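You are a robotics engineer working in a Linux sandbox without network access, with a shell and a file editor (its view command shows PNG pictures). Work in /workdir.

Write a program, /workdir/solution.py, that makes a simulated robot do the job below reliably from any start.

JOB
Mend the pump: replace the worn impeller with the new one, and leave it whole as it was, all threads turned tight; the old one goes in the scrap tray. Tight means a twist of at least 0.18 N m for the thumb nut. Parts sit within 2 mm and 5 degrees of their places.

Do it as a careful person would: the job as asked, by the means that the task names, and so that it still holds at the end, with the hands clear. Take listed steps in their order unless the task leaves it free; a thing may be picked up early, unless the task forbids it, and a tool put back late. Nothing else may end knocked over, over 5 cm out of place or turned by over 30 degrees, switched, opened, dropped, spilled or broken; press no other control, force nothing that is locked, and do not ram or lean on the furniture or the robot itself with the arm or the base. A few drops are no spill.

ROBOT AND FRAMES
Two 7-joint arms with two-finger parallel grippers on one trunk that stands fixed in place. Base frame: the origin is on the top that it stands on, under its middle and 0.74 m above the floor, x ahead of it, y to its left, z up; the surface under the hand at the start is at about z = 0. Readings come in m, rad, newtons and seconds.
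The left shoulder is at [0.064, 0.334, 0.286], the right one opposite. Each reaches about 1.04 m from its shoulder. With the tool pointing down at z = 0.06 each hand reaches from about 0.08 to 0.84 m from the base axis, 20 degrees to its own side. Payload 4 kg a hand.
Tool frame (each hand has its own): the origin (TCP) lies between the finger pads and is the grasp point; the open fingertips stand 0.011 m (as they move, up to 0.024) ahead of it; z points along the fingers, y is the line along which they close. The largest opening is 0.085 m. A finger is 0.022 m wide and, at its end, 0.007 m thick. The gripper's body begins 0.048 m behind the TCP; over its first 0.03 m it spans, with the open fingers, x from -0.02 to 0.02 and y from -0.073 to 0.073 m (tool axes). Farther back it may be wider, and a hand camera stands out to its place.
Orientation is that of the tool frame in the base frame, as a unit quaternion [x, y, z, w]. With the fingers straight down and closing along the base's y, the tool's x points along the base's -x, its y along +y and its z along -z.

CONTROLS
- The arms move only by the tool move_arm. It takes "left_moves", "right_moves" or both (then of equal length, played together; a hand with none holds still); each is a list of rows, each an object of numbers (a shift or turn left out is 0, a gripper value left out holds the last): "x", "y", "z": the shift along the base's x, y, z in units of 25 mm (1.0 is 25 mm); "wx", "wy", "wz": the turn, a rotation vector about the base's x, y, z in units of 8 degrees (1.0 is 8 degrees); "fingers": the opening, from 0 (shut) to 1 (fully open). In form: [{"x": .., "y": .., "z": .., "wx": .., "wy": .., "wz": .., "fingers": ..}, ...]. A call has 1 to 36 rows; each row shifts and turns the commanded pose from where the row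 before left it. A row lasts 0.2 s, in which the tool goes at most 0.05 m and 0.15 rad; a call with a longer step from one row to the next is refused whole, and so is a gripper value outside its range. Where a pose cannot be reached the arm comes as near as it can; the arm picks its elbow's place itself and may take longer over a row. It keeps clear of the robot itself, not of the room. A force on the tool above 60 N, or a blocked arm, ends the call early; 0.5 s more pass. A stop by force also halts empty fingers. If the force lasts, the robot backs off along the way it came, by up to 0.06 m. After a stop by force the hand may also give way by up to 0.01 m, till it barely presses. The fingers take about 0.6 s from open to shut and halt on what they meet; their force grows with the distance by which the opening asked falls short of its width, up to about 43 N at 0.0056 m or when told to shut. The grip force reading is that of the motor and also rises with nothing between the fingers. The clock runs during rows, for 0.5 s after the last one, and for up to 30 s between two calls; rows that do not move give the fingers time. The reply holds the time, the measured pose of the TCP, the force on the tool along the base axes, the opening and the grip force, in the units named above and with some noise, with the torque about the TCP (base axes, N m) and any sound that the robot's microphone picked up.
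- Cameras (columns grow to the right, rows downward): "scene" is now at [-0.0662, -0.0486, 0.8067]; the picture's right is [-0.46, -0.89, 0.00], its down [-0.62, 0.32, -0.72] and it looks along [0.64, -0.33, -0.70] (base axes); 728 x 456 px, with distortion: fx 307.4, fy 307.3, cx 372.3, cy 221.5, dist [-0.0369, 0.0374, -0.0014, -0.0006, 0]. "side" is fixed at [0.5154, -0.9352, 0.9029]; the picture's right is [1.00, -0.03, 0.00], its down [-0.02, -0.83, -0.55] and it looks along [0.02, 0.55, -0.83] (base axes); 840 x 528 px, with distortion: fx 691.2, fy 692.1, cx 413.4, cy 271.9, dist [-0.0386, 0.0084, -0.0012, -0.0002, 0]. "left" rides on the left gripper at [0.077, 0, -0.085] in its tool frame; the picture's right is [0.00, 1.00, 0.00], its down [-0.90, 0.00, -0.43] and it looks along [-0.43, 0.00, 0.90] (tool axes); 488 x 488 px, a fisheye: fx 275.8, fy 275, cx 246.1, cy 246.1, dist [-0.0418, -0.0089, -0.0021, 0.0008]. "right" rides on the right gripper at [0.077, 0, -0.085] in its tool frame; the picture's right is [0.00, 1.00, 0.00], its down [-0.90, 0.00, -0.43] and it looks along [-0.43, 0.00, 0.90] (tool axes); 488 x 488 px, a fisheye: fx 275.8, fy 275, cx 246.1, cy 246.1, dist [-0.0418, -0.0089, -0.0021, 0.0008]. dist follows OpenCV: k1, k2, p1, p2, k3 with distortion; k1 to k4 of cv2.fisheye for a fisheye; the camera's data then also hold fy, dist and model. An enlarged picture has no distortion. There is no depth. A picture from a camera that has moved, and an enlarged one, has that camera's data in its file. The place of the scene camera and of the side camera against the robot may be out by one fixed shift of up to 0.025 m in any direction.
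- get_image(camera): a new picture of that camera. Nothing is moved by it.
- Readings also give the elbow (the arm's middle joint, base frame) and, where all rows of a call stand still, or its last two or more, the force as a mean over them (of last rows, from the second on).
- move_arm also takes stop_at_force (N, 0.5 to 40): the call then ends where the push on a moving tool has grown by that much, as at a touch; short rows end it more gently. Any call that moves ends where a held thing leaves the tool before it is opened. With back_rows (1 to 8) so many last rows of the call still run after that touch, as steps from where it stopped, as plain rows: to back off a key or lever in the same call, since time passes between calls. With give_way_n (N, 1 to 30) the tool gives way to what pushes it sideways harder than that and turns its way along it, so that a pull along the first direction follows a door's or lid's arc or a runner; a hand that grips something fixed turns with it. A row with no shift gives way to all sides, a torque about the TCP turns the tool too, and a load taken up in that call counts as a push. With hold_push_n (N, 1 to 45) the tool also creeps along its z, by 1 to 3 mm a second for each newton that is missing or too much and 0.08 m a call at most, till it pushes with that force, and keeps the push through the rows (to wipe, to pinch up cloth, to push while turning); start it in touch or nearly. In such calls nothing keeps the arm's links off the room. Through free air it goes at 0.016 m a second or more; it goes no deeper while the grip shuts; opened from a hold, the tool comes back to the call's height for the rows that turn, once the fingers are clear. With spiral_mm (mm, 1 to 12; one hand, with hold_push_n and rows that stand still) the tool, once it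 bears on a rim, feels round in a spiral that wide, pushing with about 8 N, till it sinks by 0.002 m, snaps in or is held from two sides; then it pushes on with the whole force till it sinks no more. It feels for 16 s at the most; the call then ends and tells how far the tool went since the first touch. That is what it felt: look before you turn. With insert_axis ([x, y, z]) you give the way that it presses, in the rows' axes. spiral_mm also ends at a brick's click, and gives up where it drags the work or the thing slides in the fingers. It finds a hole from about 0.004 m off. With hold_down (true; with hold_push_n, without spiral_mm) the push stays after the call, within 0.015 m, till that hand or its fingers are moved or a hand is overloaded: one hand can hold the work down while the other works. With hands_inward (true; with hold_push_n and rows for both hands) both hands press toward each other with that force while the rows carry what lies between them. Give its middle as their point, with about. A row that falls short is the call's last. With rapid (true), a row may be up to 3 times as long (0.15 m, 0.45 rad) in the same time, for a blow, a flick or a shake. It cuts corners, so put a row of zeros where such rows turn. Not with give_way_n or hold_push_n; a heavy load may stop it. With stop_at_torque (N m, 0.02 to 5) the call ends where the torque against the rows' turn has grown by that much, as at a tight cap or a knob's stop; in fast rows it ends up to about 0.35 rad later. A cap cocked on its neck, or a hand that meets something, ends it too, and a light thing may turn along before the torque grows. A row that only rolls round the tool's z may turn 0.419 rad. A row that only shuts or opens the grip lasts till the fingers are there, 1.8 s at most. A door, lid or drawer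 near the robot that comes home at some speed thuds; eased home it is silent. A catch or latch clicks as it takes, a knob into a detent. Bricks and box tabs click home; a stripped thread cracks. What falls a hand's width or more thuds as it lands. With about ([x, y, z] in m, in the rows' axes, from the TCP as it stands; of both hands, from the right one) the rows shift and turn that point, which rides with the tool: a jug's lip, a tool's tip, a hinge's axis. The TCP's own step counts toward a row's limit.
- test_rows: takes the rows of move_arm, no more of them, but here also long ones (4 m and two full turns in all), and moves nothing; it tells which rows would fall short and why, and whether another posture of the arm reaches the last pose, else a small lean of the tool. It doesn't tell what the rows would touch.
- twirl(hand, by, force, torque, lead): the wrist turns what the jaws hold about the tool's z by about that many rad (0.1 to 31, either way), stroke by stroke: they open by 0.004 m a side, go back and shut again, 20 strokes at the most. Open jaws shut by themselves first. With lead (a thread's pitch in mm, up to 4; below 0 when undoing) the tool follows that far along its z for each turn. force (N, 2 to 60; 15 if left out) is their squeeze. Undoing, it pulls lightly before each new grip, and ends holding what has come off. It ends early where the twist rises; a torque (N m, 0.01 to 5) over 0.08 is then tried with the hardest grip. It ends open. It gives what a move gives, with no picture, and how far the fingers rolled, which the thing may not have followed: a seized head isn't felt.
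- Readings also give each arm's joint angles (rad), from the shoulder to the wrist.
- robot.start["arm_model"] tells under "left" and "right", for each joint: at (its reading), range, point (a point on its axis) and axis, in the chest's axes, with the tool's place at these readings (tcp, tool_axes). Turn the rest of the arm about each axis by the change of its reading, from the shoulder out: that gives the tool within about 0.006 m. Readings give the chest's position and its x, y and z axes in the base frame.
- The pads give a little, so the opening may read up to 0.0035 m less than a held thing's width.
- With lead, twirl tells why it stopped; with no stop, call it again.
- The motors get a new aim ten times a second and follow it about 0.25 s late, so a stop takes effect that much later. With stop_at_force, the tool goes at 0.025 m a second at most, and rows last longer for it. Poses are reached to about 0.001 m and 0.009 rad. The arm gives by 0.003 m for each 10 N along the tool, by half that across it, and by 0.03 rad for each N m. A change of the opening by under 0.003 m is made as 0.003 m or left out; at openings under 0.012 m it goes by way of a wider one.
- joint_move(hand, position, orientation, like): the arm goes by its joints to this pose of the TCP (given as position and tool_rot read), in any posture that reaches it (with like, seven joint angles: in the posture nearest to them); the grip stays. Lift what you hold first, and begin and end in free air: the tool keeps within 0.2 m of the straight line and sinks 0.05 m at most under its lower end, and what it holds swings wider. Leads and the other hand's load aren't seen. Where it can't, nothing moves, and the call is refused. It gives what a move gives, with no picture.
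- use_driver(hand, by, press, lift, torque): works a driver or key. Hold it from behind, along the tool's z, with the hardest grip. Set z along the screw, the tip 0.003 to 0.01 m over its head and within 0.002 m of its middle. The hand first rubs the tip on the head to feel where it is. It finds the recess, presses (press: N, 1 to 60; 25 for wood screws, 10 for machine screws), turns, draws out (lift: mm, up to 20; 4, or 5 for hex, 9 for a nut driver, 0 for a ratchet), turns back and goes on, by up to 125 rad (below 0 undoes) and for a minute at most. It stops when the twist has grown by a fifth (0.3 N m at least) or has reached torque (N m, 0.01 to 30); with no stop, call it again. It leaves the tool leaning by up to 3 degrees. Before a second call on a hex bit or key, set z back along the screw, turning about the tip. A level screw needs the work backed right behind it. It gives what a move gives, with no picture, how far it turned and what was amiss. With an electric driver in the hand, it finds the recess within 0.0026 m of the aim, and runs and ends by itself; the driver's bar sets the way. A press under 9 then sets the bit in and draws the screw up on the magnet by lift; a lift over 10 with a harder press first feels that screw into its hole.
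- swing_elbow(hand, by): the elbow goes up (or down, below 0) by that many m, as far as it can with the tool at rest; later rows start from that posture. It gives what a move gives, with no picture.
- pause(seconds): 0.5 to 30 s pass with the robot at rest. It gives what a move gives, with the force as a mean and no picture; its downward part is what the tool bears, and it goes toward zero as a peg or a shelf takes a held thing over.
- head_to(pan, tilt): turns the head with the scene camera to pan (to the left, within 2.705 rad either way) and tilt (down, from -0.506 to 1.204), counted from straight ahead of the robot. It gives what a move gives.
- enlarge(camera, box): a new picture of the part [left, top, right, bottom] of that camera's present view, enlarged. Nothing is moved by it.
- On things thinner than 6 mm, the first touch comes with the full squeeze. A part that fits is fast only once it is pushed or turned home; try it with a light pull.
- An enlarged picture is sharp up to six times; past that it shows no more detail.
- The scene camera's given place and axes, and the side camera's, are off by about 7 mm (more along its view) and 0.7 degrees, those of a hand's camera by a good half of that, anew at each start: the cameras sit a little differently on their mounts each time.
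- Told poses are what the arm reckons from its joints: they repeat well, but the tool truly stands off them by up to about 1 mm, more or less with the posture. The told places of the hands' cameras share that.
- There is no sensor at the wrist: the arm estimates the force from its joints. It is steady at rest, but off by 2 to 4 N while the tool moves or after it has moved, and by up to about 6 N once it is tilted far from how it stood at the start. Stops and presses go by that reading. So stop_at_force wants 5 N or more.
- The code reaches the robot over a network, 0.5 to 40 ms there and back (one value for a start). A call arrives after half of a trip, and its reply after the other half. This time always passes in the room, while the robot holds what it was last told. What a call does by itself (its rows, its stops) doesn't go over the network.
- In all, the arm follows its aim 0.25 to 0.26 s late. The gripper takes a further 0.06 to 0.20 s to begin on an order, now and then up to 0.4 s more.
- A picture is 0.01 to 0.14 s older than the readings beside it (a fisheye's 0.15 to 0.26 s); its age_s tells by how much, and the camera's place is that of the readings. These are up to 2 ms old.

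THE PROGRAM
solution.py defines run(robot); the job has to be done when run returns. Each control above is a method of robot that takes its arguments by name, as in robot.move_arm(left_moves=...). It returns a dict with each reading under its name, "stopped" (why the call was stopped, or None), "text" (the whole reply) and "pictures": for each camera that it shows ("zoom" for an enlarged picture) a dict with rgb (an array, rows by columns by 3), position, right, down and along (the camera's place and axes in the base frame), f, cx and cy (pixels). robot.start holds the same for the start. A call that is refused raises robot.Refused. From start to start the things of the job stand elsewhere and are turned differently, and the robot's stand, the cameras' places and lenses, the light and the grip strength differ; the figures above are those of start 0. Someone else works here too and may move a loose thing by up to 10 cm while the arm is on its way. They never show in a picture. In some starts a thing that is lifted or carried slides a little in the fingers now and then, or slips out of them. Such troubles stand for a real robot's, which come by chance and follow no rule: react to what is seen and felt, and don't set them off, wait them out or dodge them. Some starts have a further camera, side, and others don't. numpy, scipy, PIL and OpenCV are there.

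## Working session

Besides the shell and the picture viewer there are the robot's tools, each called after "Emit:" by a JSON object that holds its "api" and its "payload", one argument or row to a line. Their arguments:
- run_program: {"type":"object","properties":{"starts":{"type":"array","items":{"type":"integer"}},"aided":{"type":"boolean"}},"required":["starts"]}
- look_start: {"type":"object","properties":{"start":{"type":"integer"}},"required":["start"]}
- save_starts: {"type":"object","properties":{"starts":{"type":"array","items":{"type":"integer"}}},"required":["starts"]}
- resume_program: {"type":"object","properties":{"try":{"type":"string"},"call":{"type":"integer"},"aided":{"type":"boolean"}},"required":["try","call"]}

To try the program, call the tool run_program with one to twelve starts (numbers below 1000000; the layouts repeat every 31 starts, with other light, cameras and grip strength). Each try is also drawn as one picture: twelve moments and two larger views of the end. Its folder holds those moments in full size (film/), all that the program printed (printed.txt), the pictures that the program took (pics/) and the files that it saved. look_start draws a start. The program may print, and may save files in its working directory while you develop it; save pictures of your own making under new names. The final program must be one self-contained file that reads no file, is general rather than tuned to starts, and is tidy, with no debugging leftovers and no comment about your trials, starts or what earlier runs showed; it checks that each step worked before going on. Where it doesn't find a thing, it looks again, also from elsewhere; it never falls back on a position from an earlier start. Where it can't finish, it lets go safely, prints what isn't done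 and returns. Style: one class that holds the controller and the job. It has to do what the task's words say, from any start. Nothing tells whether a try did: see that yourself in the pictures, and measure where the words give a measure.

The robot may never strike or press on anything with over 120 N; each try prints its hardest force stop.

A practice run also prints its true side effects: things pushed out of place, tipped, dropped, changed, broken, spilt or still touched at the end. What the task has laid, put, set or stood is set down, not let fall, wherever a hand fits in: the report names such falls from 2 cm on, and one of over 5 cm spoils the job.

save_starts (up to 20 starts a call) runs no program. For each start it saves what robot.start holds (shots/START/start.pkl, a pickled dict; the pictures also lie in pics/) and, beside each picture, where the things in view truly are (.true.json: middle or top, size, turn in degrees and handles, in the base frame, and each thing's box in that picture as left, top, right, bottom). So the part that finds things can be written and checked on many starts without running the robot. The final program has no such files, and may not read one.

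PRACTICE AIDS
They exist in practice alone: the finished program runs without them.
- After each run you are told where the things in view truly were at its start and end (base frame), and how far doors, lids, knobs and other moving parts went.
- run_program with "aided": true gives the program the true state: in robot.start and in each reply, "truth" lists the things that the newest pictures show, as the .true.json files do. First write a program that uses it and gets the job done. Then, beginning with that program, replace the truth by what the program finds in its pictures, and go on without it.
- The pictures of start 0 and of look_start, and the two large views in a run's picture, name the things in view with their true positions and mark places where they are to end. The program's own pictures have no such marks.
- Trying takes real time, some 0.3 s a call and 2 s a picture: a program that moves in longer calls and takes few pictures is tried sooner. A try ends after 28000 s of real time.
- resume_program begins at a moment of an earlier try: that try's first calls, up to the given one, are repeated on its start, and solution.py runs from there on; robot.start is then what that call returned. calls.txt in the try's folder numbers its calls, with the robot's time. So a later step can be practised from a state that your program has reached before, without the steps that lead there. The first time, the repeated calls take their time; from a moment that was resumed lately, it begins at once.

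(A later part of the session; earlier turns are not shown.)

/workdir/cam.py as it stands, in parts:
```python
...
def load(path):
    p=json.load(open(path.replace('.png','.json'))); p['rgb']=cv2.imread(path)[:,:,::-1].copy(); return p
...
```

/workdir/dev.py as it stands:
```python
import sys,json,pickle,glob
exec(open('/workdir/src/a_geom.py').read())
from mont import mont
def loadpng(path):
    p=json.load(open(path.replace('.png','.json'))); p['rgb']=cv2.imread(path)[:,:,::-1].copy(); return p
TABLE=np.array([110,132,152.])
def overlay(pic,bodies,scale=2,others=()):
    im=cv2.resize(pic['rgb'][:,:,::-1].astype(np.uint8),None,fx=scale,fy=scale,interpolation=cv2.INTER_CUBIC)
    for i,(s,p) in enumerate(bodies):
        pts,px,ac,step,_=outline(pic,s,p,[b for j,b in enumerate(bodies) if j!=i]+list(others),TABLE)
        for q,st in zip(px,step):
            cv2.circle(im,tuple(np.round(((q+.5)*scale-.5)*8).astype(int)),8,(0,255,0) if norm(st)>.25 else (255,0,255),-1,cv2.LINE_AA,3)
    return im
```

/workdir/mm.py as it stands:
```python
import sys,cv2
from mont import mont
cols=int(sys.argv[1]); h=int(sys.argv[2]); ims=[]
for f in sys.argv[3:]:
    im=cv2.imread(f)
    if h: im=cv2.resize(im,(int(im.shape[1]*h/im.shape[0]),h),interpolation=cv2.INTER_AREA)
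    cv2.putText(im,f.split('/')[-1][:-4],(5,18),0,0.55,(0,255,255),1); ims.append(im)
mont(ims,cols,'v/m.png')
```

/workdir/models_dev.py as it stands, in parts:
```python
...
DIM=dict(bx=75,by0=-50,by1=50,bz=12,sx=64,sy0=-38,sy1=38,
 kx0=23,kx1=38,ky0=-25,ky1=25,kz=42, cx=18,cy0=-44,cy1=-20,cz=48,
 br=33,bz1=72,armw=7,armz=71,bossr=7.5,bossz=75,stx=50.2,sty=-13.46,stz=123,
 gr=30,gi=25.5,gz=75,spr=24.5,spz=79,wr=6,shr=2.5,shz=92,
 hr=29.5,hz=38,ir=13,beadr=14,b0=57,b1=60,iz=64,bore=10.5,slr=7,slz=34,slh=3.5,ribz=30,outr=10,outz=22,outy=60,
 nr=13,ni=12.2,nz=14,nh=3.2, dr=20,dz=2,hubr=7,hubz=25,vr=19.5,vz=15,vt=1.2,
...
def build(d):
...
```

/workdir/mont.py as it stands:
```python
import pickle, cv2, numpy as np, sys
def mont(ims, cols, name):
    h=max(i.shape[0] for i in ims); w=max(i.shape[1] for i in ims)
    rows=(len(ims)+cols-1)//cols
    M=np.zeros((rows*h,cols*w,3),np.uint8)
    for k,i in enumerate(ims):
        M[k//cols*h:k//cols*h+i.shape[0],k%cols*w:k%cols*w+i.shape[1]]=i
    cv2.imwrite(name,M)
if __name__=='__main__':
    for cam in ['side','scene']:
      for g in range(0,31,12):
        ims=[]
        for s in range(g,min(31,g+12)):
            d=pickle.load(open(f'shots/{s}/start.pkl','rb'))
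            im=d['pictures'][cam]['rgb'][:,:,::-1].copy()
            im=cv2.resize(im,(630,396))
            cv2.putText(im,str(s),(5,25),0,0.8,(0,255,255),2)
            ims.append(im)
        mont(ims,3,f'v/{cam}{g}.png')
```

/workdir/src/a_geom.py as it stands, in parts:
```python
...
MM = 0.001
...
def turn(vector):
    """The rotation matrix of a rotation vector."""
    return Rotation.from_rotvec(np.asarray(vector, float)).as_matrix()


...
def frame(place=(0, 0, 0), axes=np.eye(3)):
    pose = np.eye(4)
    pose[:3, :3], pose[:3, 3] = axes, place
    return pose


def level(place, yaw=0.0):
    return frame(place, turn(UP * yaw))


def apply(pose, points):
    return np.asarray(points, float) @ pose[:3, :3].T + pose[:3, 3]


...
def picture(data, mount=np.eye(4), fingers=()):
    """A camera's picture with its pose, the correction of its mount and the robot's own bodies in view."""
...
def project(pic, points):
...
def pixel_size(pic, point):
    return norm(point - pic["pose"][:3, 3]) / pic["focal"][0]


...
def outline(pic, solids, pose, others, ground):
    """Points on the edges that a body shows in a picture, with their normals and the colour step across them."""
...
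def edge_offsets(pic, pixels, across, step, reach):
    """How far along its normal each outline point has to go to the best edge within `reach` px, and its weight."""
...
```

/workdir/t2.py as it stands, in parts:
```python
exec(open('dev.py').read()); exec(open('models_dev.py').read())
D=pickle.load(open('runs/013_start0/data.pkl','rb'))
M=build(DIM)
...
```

View /workdir/v/m.png

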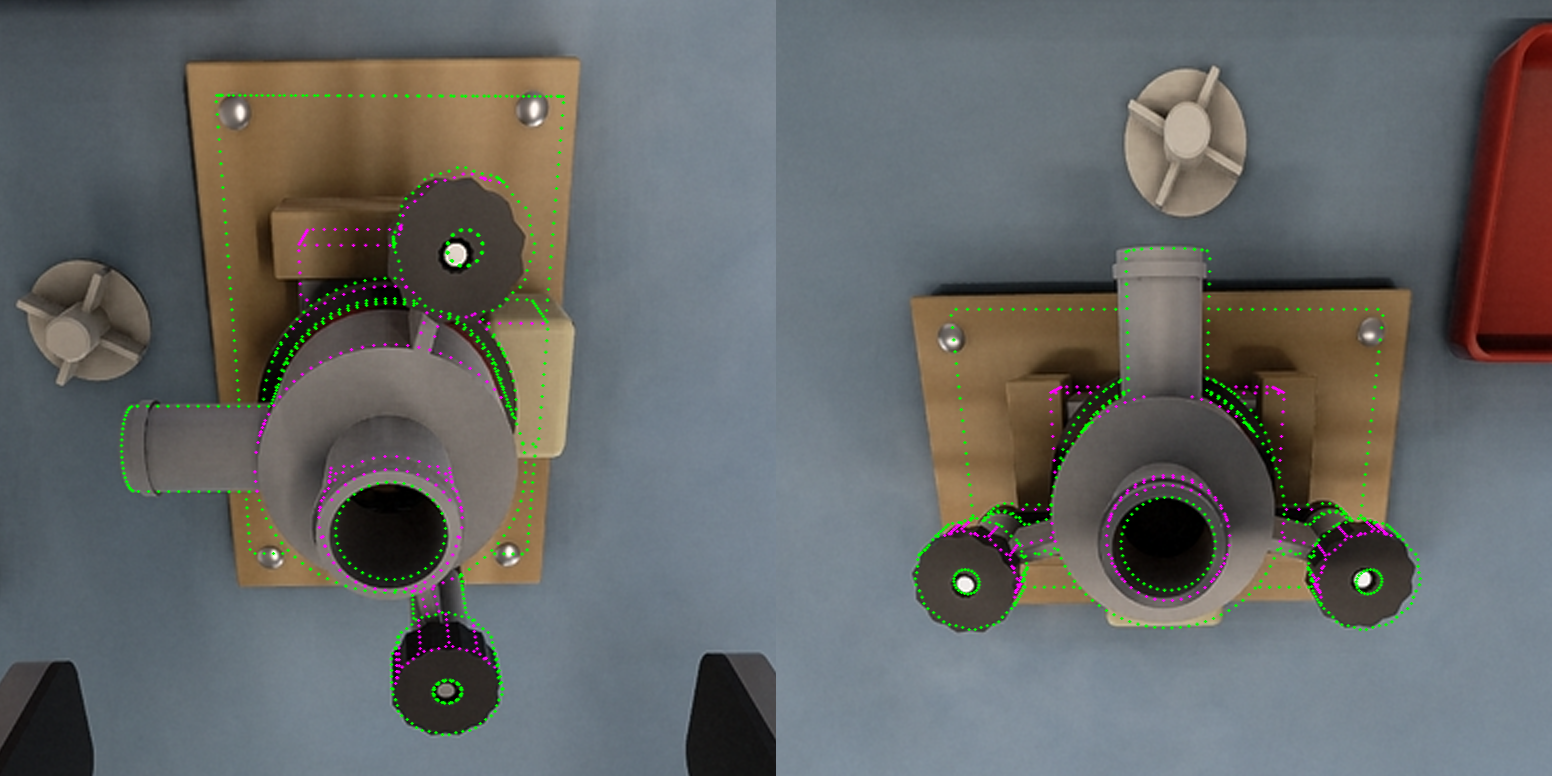

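```bash
cd /workdir; cat > dimfit.py <<'E'
exec(open('dev.py').read()); exec(open('models_dev.py').read())
D=pickle.load(open('runs/013_start0/data.pkl','rb'))
DIM.update(bx=90,by0=-55,by1=55,bz=14,kx0=30,kx1=46,ky0=-30,ky1=30,kz=42,cx=21,cy0=-50,cz=48,bore=11,hz=37)
def L(r,n): return loadpng(f'runs/{r}_start0/pics/{n}_zoom.png')
ASM=[('base','P'),('housing','H'),('nut','N0'),('nut','N1')]
V=[(D[i],'h',ASM+[('new','I')]) for i in (0,2,5,7,8)]+[(D[i],'h',[('new','I')]) for i in (3,6)]+[(D[i],'h',[('tray','T')]) for i in (4,10)]
V+=[(L('003','002'),'s',ASM+[('new','I'),('tray','T')]),(L('008','144'),'h',ASM[:2]),(L('008','159'),'h',[('base','P'),('worn','W')]),(L('008','160'),'s',[('base','P'),('worn','W'),('new','I')]),
 (L('009','176'),'h',[('base','P')]),(L('009','177'),'s',[('base','P'),('new','I')]),(L('011','224'),'h',[('housing','H2')]),(L('011','240'),'h',[('nut','N2')]),(L('010','190'),'h',[('new','I')])]
X=dict(DIM); X.update({f'm{c}{i}':0. for c in 'hs' for i in range(6)})
X.update(Px=523.,Py=-453.,Ix=598.,Iy=-390.,Ia=108.,Tx=692.,Ty=-515.,Ta=-46.,H2x=413.5,H2y=-519.5,H2a=-45.,N2x=423.3,N2y=-354.,N2a=135.,Wz=80.5)
try: X.update(json.load(open('dims.json')))
except: pass
FIX=['sx','sy0','sy1','cy1','iz','nz','hubz','gz','Px','Py']
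keys=[k for k in X if k not in FIX]
def state(X,M=None):
    M=M or build({k:X[k] for k in DIM})
    P=level([X['Px']*MM,X['Py']*MM,0],-np.pi/4)
    po=dict(P=P,H=P@level([0,0,.075]),W=P@level([0,0,X['Wz']*MM]),N0=P@level([-X['stx']*MM,X['sty']*MM,.109]),N1=P@level([X['stx']*MM,X['sty']*MM,.109]))
    for k in ('I','T','H2','N2'): po[k]=level([X[k+'x']*MM,X[k+'y']*MM,0],np.radians(X[k+'a']))
    mo={c:frame([X[f'm{c}{i}']*MM for i in range(3)],turn([X[f'm{c}{i}']*.002 for i in range(3,6)])) for c in 'hs'}
    return M,po,mo
pics=[picture(v[0]) for v in V]
def pts(M,po,S):
    name,key,si,ends,t=S
    out=np.zeros((len(si),3))
    for i in np.unique(si):
        m=si==i; p=M[name][i]['points']; out[m]=p[ends[m,0]]*(1-t[m,None])+p[ends[m,1]]*t[m,None]
    return apply(po[key],out)
X0=dict(X)
for it,reach in enumerate([float(a) for a in sys.argv[1:]]):
    M,po,mo=state(X); obs=[]
    for pic,(_,c,bs) in zip(pics,V):
        pic['pose']=pic['told']@mo[c]
        for b in bs:
            p3,px,ac,step,src=outline(pic,M[b[0]],po[b[1]],[(M[o[0]],po[o[1]]) for o in bs if o!=b],TABLE)
            if len(p3)<5: continue
            wd=max(3,reach*MM/pixel_size(pic,p3.mean(0)))
            off,w,ex=edge_offsets(pic,px,ac,step,wd)
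            si=src[:,0].astype(int); ends=np.array([M[b[0]][int(i)]['ends'][int(e)] for i,e,_ in src])
            obs.append((pic,c,(b[0],b[1],si,ends,src[:,2]),px+off[:,None]*ac,ac,w/ex.clip(.5,1),wd))
    def res(X,M=None):
        M,po,mo=state(X,M); r=[]
        for pic,c,S,tg,ac,w,wd in obs:
            pic['pose']=pic['told']@mo[c]; r.append(((project(pic,pts(M,po,S))-tg)*ac).sum(1))
        return np.concatenate(r)
    r0=res(X,M); W=np.concatenate([o[5] for o in obs]); WD=np.concatenate([np.full(len(o[5]),o[6]) for o in obs])
    J=np.stack([(res({**X,k:X[k]+.02},None if k in DIM else M)-r0)/.02 for k in keys],1)
    d=np.zeros(len(keys))
    for soft in (1,.6,.4,.3,.25):
        tr=W/(1+((r0+J@d)/(soft*WD))**2)**2/(.5*WD)**2
        H=J.T@(J*tr[:,None])+np.eye(len(keys))/2**2; d=-np.linalg.solve(H,J.T@(r0*tr))
    for k,v in zip(keys,d): X[k]+=v
    print(it,len(r0),np.median(np.abs(r0)).round(2),end='; ')
sd=np.sqrt(np.diag(np.linalg.inv(H)))
print(); print(' '.join('%s=%.2f%s'%(k,X[k],'?' if s>.3 else '') for k,s in zip(keys,sd)))
json.dump(X,open('dims.json','w'))
M,po,mo=state(X); ims=[]
for i in range(len(V)):
    pic,(_,c,bs)=pics[i],V[i]; pic['pose']=pic['told']@mo[c]
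    cv2.imwrite(f'v/o{i}.png',overlay(pic,[(M[a],po[b]) for a,b in bs],2 if c=='h' else 1.5))
E
rm -f dims.json; time python3 dimfit.py 5 5 4 3 3 2 2 1.5 1 1 .7 .5 .5; python3 mm.py 2 760 v/o9.png v/o14.png v/o10.png v/o15.png
```

```text
0 18630 4.1; 1 17627 2.41; 2 17400 1.86; 3 17453 1.46; 4 17176 1.4; 5 17344 1.14; 6 17048 1.12; 7 17239 1.03; 8 17034 0.92; 9 17076 0.91; 10 17040 0.87; 11 17072 0.84; 12 17051 0.84; 
bx=84.07 by0=-54.24 by1=54.77 bz=17.26 kx0=31.90 kx1=48.10 ky0=-28.78 ky1=30.08 kz=46.48 cx=20.28 cy0=-50.80 cz=53.76 br=33.61 bz1=72.83 armw=6.69 armz=72.88 bossr=7.84 bossz=76.00 stx=49.62 sty=-12.89 stz=113.91 gr=29.45 gi=25.48 spr=24.50? spz=84.36 wr=5.83 shr=2.43 shz=96.54 hr=28.79 hz=34.23 ir=11.31 beadr=10.90? b0=60.10? b1=61.68? bore=11.30 slr=7.47 slz=34.24 slh=3.49 ribz=33.61 outr=10.51 outz=17.32 outy=61.10 nr=12.01? ni=12.85 nh=3.15 dr=19.76 dz=3.36 hubr=6.97 vr=19.59 vz=14.58 vt=1.18 tx=60.38 ty=43.62 tz=21.26? tc=4.75? mh0=1.23 mh1=-1.89 mh2=0.39 mh3=-2.67 mh4=-2.13 mh5=6.84 ms0=-2.62? ms1=-1.12? ms2=18.21? ms3=-1.79? ms4=1.47? ms5=2.98? Ix=598.26 Iy=-390.09 Ia=107.59 Tx=692.85 Ty=-514.77 Ta=-46.17 H2x=412.63 H2y=-519.51 H2a=-45.14 N2x=423.98 N2y=-353.22 N2a=134.52? Wz=79.34
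real	0m31.992s
user	0m33.549s
sys	0m0.248s
```

View /workdir/v/m.png

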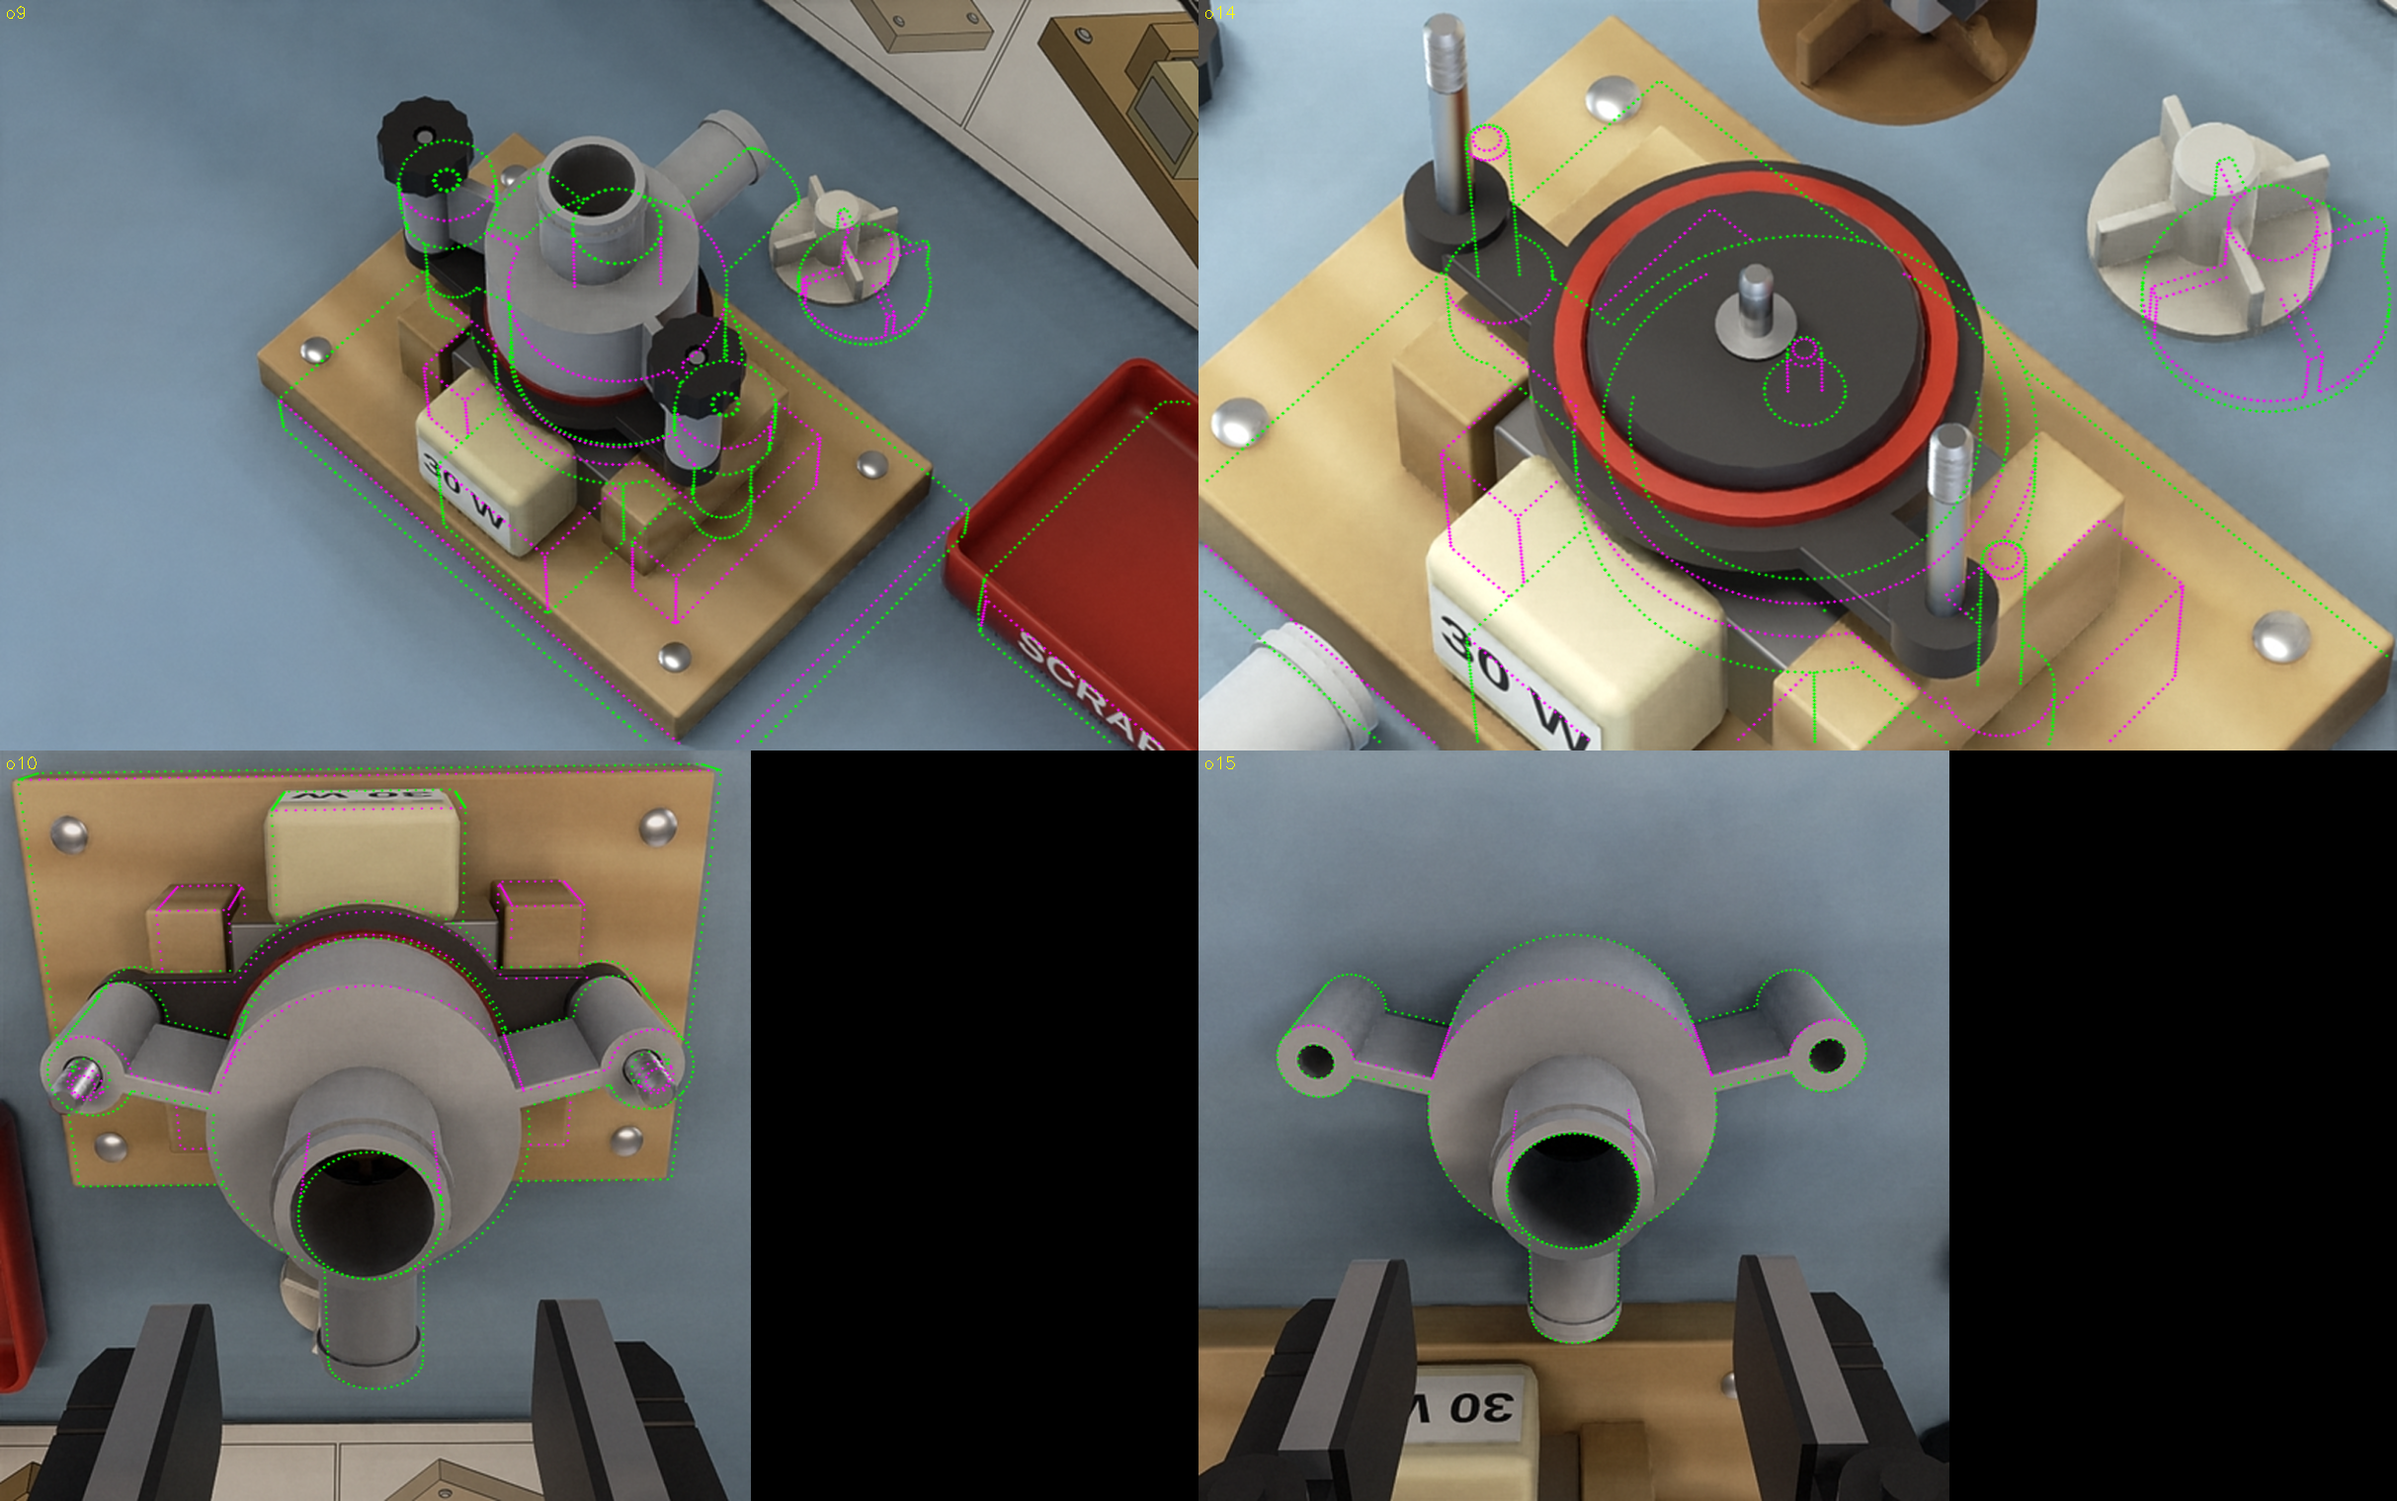

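```bash
cd /workdir; python3 - <<'E'
import json
X=json.load(open('dims.json'))
X.update(Px=523.26,Py=-452.55,stx=50,sty=-14,stz=122.5,ir=13.2,beadr=14,b0=57,b1=60,bore=11,ms0=X['ms0']+6.5,ms1=X['ms1']+11,nr=12.1,ni=13,spz=79,shz=91,Wz=80.3,bz=15,tz=25,ty=45,tx=60,dz=2.5,bossz=75,bz1=72,armz=72,gr=30)
json.dump(X,open('dims.json','w'))
E
sed -i "s/'Px','Py'\]/'Px','Py','stx','sty','tz','bz1']/" dimfit.py; time python3 dimfit.py 3 3 2 2 2 1.5 1.5 1 1 1 .7 .7 .5 .5; python3 mm.py 3 560 v/o9.png v/o14.png v/o10.png v/o11.png v/o13.png v/o17.png
```

```text
0 18824 2.06; 1 18627 1.09; 2 18731 0.93; 3 18883 0.88; 4 18780 0.86; 5 18832 0.82; 6 18777 0.79; 7 18831 0.74; 8 18853 0.72; 9 18844 0.71; 10 18822 0.69; 11 18821 0.68; 12 18820 0.65; 13 19150 0.64; 
bx=85.32 by0=-55.31 by1=54.96 bz=16.91 kx0=31.98 kx1=48.97 ky0=-30.05 ky1=29.95 kz=49.07 cx=20.88 cy0=-52.16 cz=51.50 br=34.21 armw=6.82 armz=73.85 bossr=8.26 bossz=76.45 stz=122.99 gr=30.24 gi=26.20 spr=24.50? spz=79.60 wr=6.08 shr=2.50 shz=93.64 hr=29.31 hz=33.85 ir=11.52 beadr=13.65 b0=56.04? b1=57.97 bore=11.49 slr=7.50 slz=35.76 slh=3.52 ribz=32.83 outr=10.68 outz=17.19 outy=61.81 nr=12.10? ni=13.14 nh=3.22 dr=20.13 dz=2.71 hubr=7.07 vr=19.95 vz=13.94 vt=1.22 tx=59.87 ty=44.09 tc=3.80 mh0=1.95 mh1=-2.32 mh2=-2.58 mh3=-4.07 mh4=-3.41 mh5=6.62 ms0=-2.22? ms1=16.29? ms2=-11.04? ms3=1.87 ms4=5.00 ms5=-2.16 Ix=599.29 Iy=-389.15 Ia=107.60 Tx=694.31 Ty=-514.48 Ta=-46.11 H2x=412.73 H2y=-519.15 H2a=-45.14 N2x=423.99 N2y=-352.92 N2a=134.47? Wz=79.74
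real	0m31.805s
user	0m33.612s
sys	0m0.278s
```

View /workdir/v/m.png

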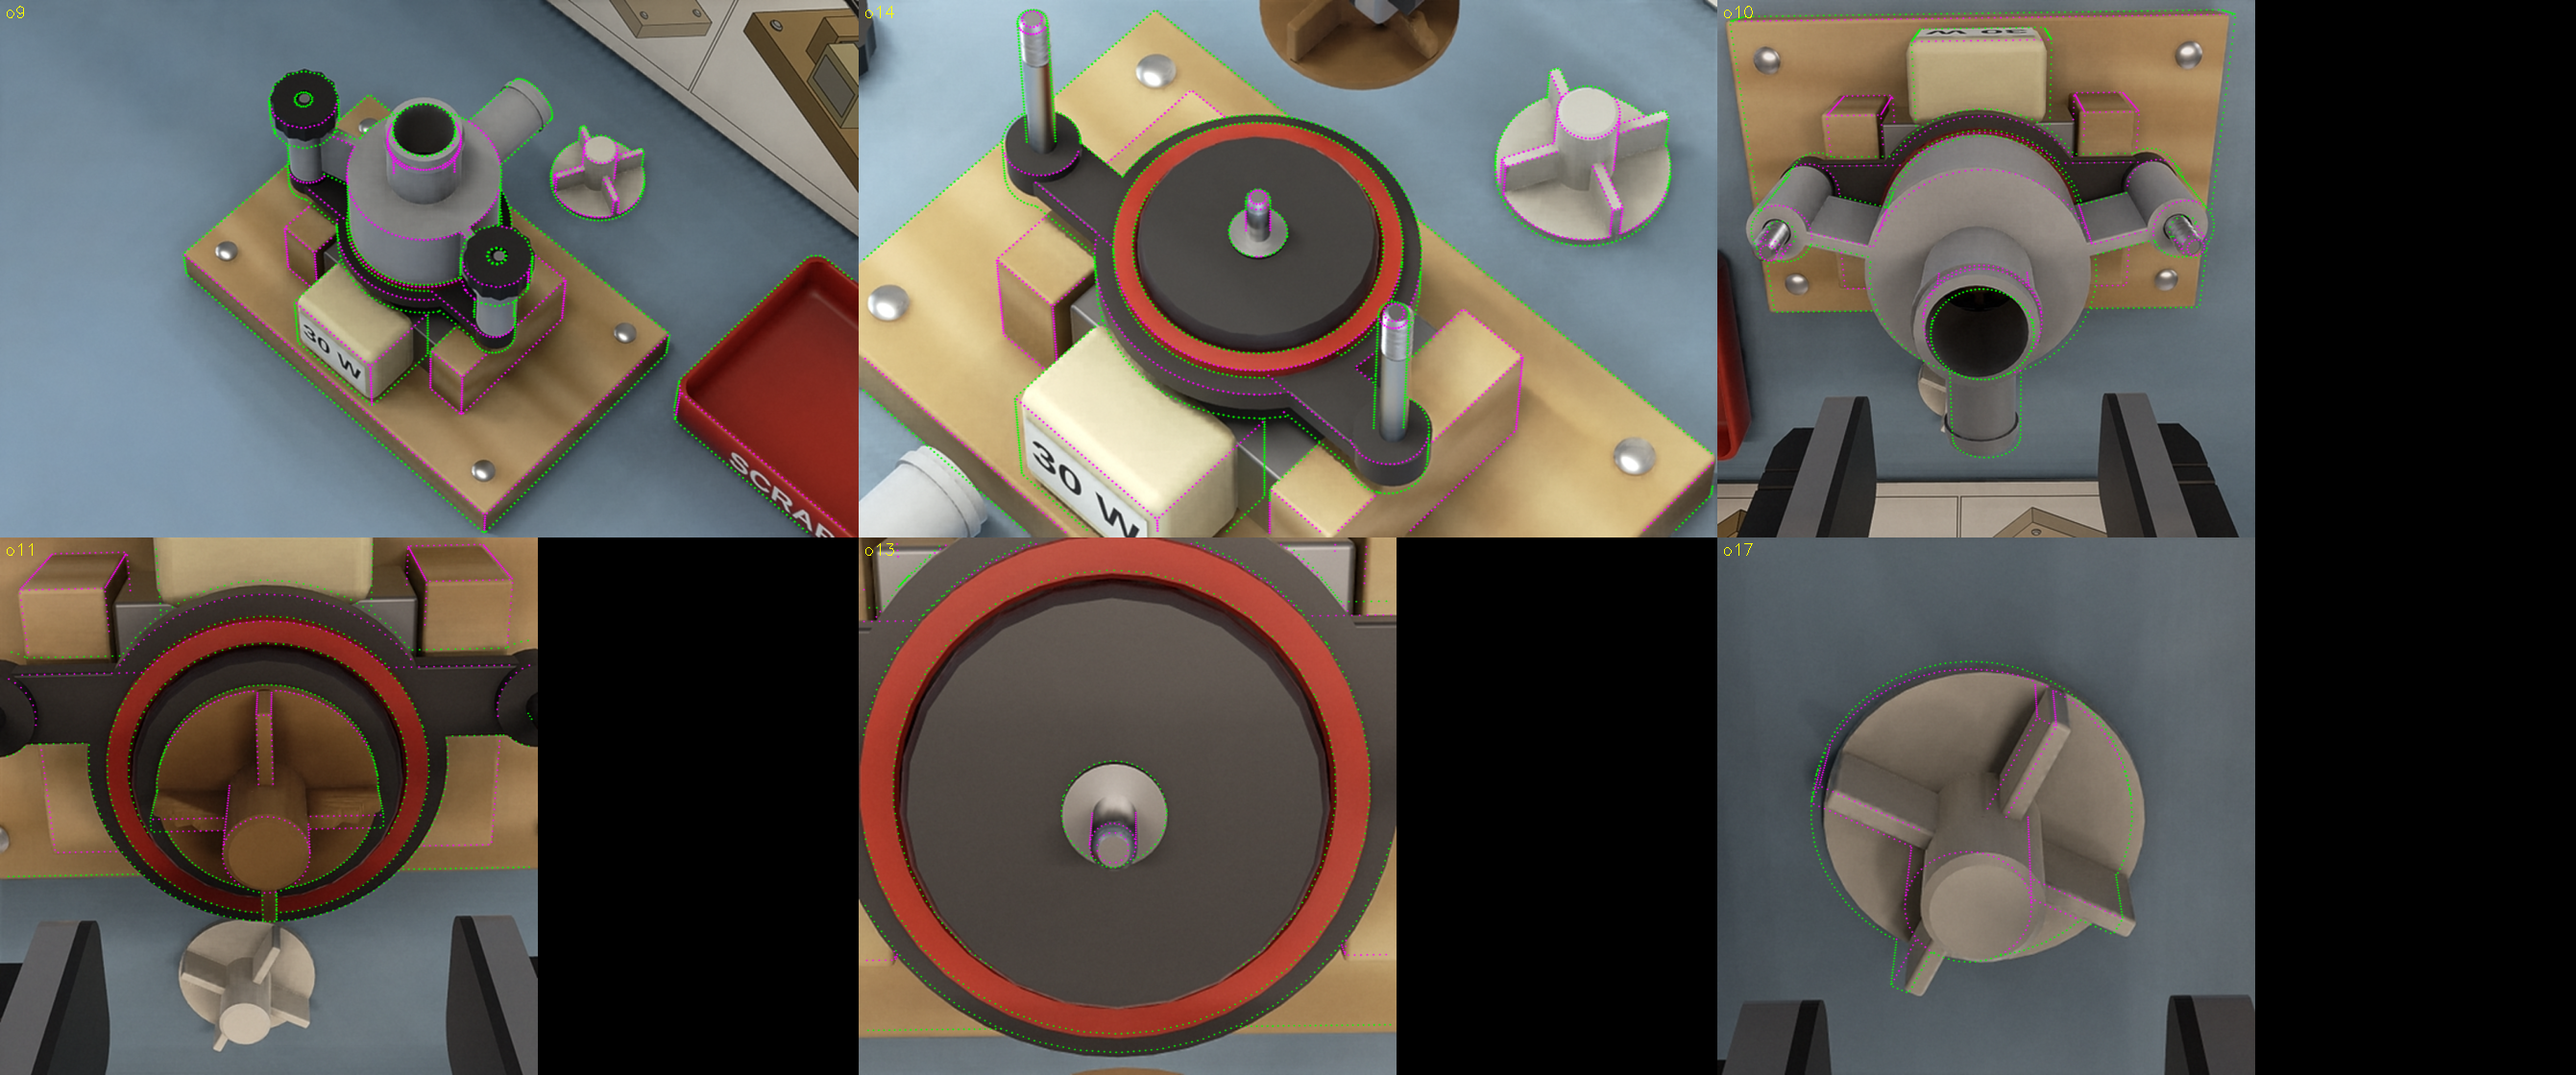

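```bash
cd /workdir; python3 - <<'E'
import json
X=json.load(open('dims.json'))
X.update(ir=13.3,beadr=14,b0=56.5,b1=59.5,bore=11.3,vz=14.5)
json.dump(X,open('dims.json','w'))
s=open('dimfit.py').read()
s=s.replace("try: X.update","X.update({f'v{j}_{i}':0. for j in range(len(V)) for i in range(6)})\ntry: X.update")
s=s.replace("pics=[picture(v[0]) for v in V]","pics=[picture(v[0]) for v in V]\nfor j,p in enumerate(pics): p['j']=j\ndef own(X,p): j=p['j']; return frame([X[f'v{j}_{i}']*MM for i in range(3)],turn([X[f'v{j}_{i}']*.002 for i in range(3,6)]))")
s=s.replace("pic['told']@mo[c]","pic['told']@mo[c]@own(X,pic)")
s=s.replace("H=J.T@(J*tr[:,None])+np.eye(len(keys))/2**2; d=-np.linalg.solve(H,J.T@(r0*tr))","pv=np.array([3. if k[0]=='v' and '_' in k else 0 for k in keys]); H=J.T@(J*tr[:,None])+np.eye(len(keys))/2**2+np.diag(pv); d=-np.linalg.solve(H,J.T@(r0*tr)+pv*np.array([X[k] for k in keys]))")
s=s.replace("for k,s in zip(keys,sd)))","for k,s in zip(keys,sd) if '_' not in k))\nprint([[round(X[f'v{j}_{i}'],1) for i in range(6)] for j in range(len(V))])")
open('dimfit.py','w').write(s)
E
time python3 dimfit.py 1.5 1.5 1 1 1 .7 .7 .5 .5 .4; python3 mm.py 2 700 v/o10.png v/o15.png 
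```

```text
0 18724 0.78; 1 18851 0.38; 2 18680 0.33; 3 18710 0.29; 4 18715 0.29; 5 18706 0.28; 6 18692 0.27; 7 18693 0.27; 8 18714 0.27; 9 18720 0.26; 
bx=85.55 by0=-55.30 by1=55.40 bz=16.56 kx0=32.08 kx1=49.08 ky0=-30.03 ky1=30.16 kz=48.90 cx=20.94 cy0=-52.22 cz=51.34 br=34.31 armw=6.82 armz=73.87 bossr=7.75 bossz=76.25 stz=123.32 gr=30.30 gi=26.29 spr=24.50? spz=79.51 wr=6.10 shr=2.53 shz=94.03 hr=29.35 hz=33.86 ir=14.21 beadr=14.08? b0=59.68? b1=60.35? bore=11.56 slr=7.52 slz=35.91 slh=3.56 ribz=34.82 outr=10.66 outz=17.14 outy=61.93 nr=12.10? ni=13.23 nh=3.23 dr=20.17 dz=3.01 hubr=7.09 vr=19.99 vz=14.37 vt=1.21 tx=59.52 ty=44.15 tc=3.62 mh0=1.02 mh1=-1.43 mh2=-3.14 mh3=-2.59 mh4=-1.59 mh5=6.90 ms0=-4.30? ms1=17.33? ms2=-13.40? ms3=2.44? ms4=6.08? ms5=-2.50? Ix=599.65 Iy=-389.20 Ia=107.59 Tx=694.50 Ty=-514.46 Ta=-46.10 H2x=412.91? H2y=-519.14? H2a=-45.13 N2x=424.57? N2y=-352.77? N2a=134.57? Wz=79.61
[[np.float64(-0.2), np.float64(0.1), np.float64(-0.3), np.float64(-0.4), np.float64(-0.5), np.float64(-0.1)], [np.float64(-0.3), np.float64(-0.5), np.float64(0.1), np.float64(-0.3), np.float64(-0.2), np.float64(-0.4)], [np.float64(0.0), np.float64(0.1), np.float64(0.2), np.float64(-0.1), np.float64(0.1), np.float64(0.4)], [np.float64(0.3), np.float64(-0.1), np.float64(0.3), np.float64(-0.8), np.float64(-0.3), np.float64(0.5)], [np.float64(-0.1), np.float64(0.4), np.float64(-0.6), np.float64(-0.3), np.float64(-0.4), np.float64(-0.2)], [np.float64(-0.2), np.float64(-0.0), np.float64(-0.4), np.float64(0.1), np.float64(-0.1), np.float64(0.0)], [np.float64(0.1), np.float64(0.3), np.float64(-0.2), np.float64(-0.2), np.float64(0.0), np.float64(0.1)], [np.float64(0.0), np.float64(0.3), np.float64(0.4), np.float64(-0.3), np.float64(0.0), np.float64(-0.0)], [np.float64(0.1), np.float64(0.4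), np.float64(-0.1), np.float64(-0.3), np.float64(0.0), np.float64(-0.2)], [np.float64(0.1), np.float64(0.5), np.float64(0.0), np.float64(0.2), np.float64(-0.0), np.float64(-0.1)], [np.float64(1.4), np.float64(0.2), np.float64(-0.1), np.float64(-0.0), np.float64(0.4), np.float64(0.1)], [np.float64(0.2), np.float64(-0.0), np.float64(0.2), np.float64(0.8), np.float64(0.6), np.float64(-0.2)], [np.float64(0.0), np.float64(-0.3), np.float64(-0.0), np.float64(-0.1), np.float64(-0.0), np.float64(0.1)], [np.float64(0.1), np.float64(-0.2), np.float64(0.4), np.float64(1.5), np.float64(0.1), np.float64(-0.2)], [np.float64(-0.1), np.float64(-0.3), np.float64(-0.0), np.float64(-0.1), np.float64(0.0), np.float64(0.0)], [np.float64(-0.0), np.float64(-0.2), np.float64(0.4), np.float64(-0.0), np.float64(0.3), np.float64(0.1)], [np.float64(0.0), np.float64(0.0), np.float64(-0.1), np.float64(-0.1), np.float64(0.0), np.float64(-0.0)], [np.float64(-1.5), np.float64(-0.7), np.float64(-0.3), np.float64(0.4), np.float64(-0.2), np.float64(0.1)]]
real	0m35.719s
user	0m37.416s
sys	0m0.312s
```

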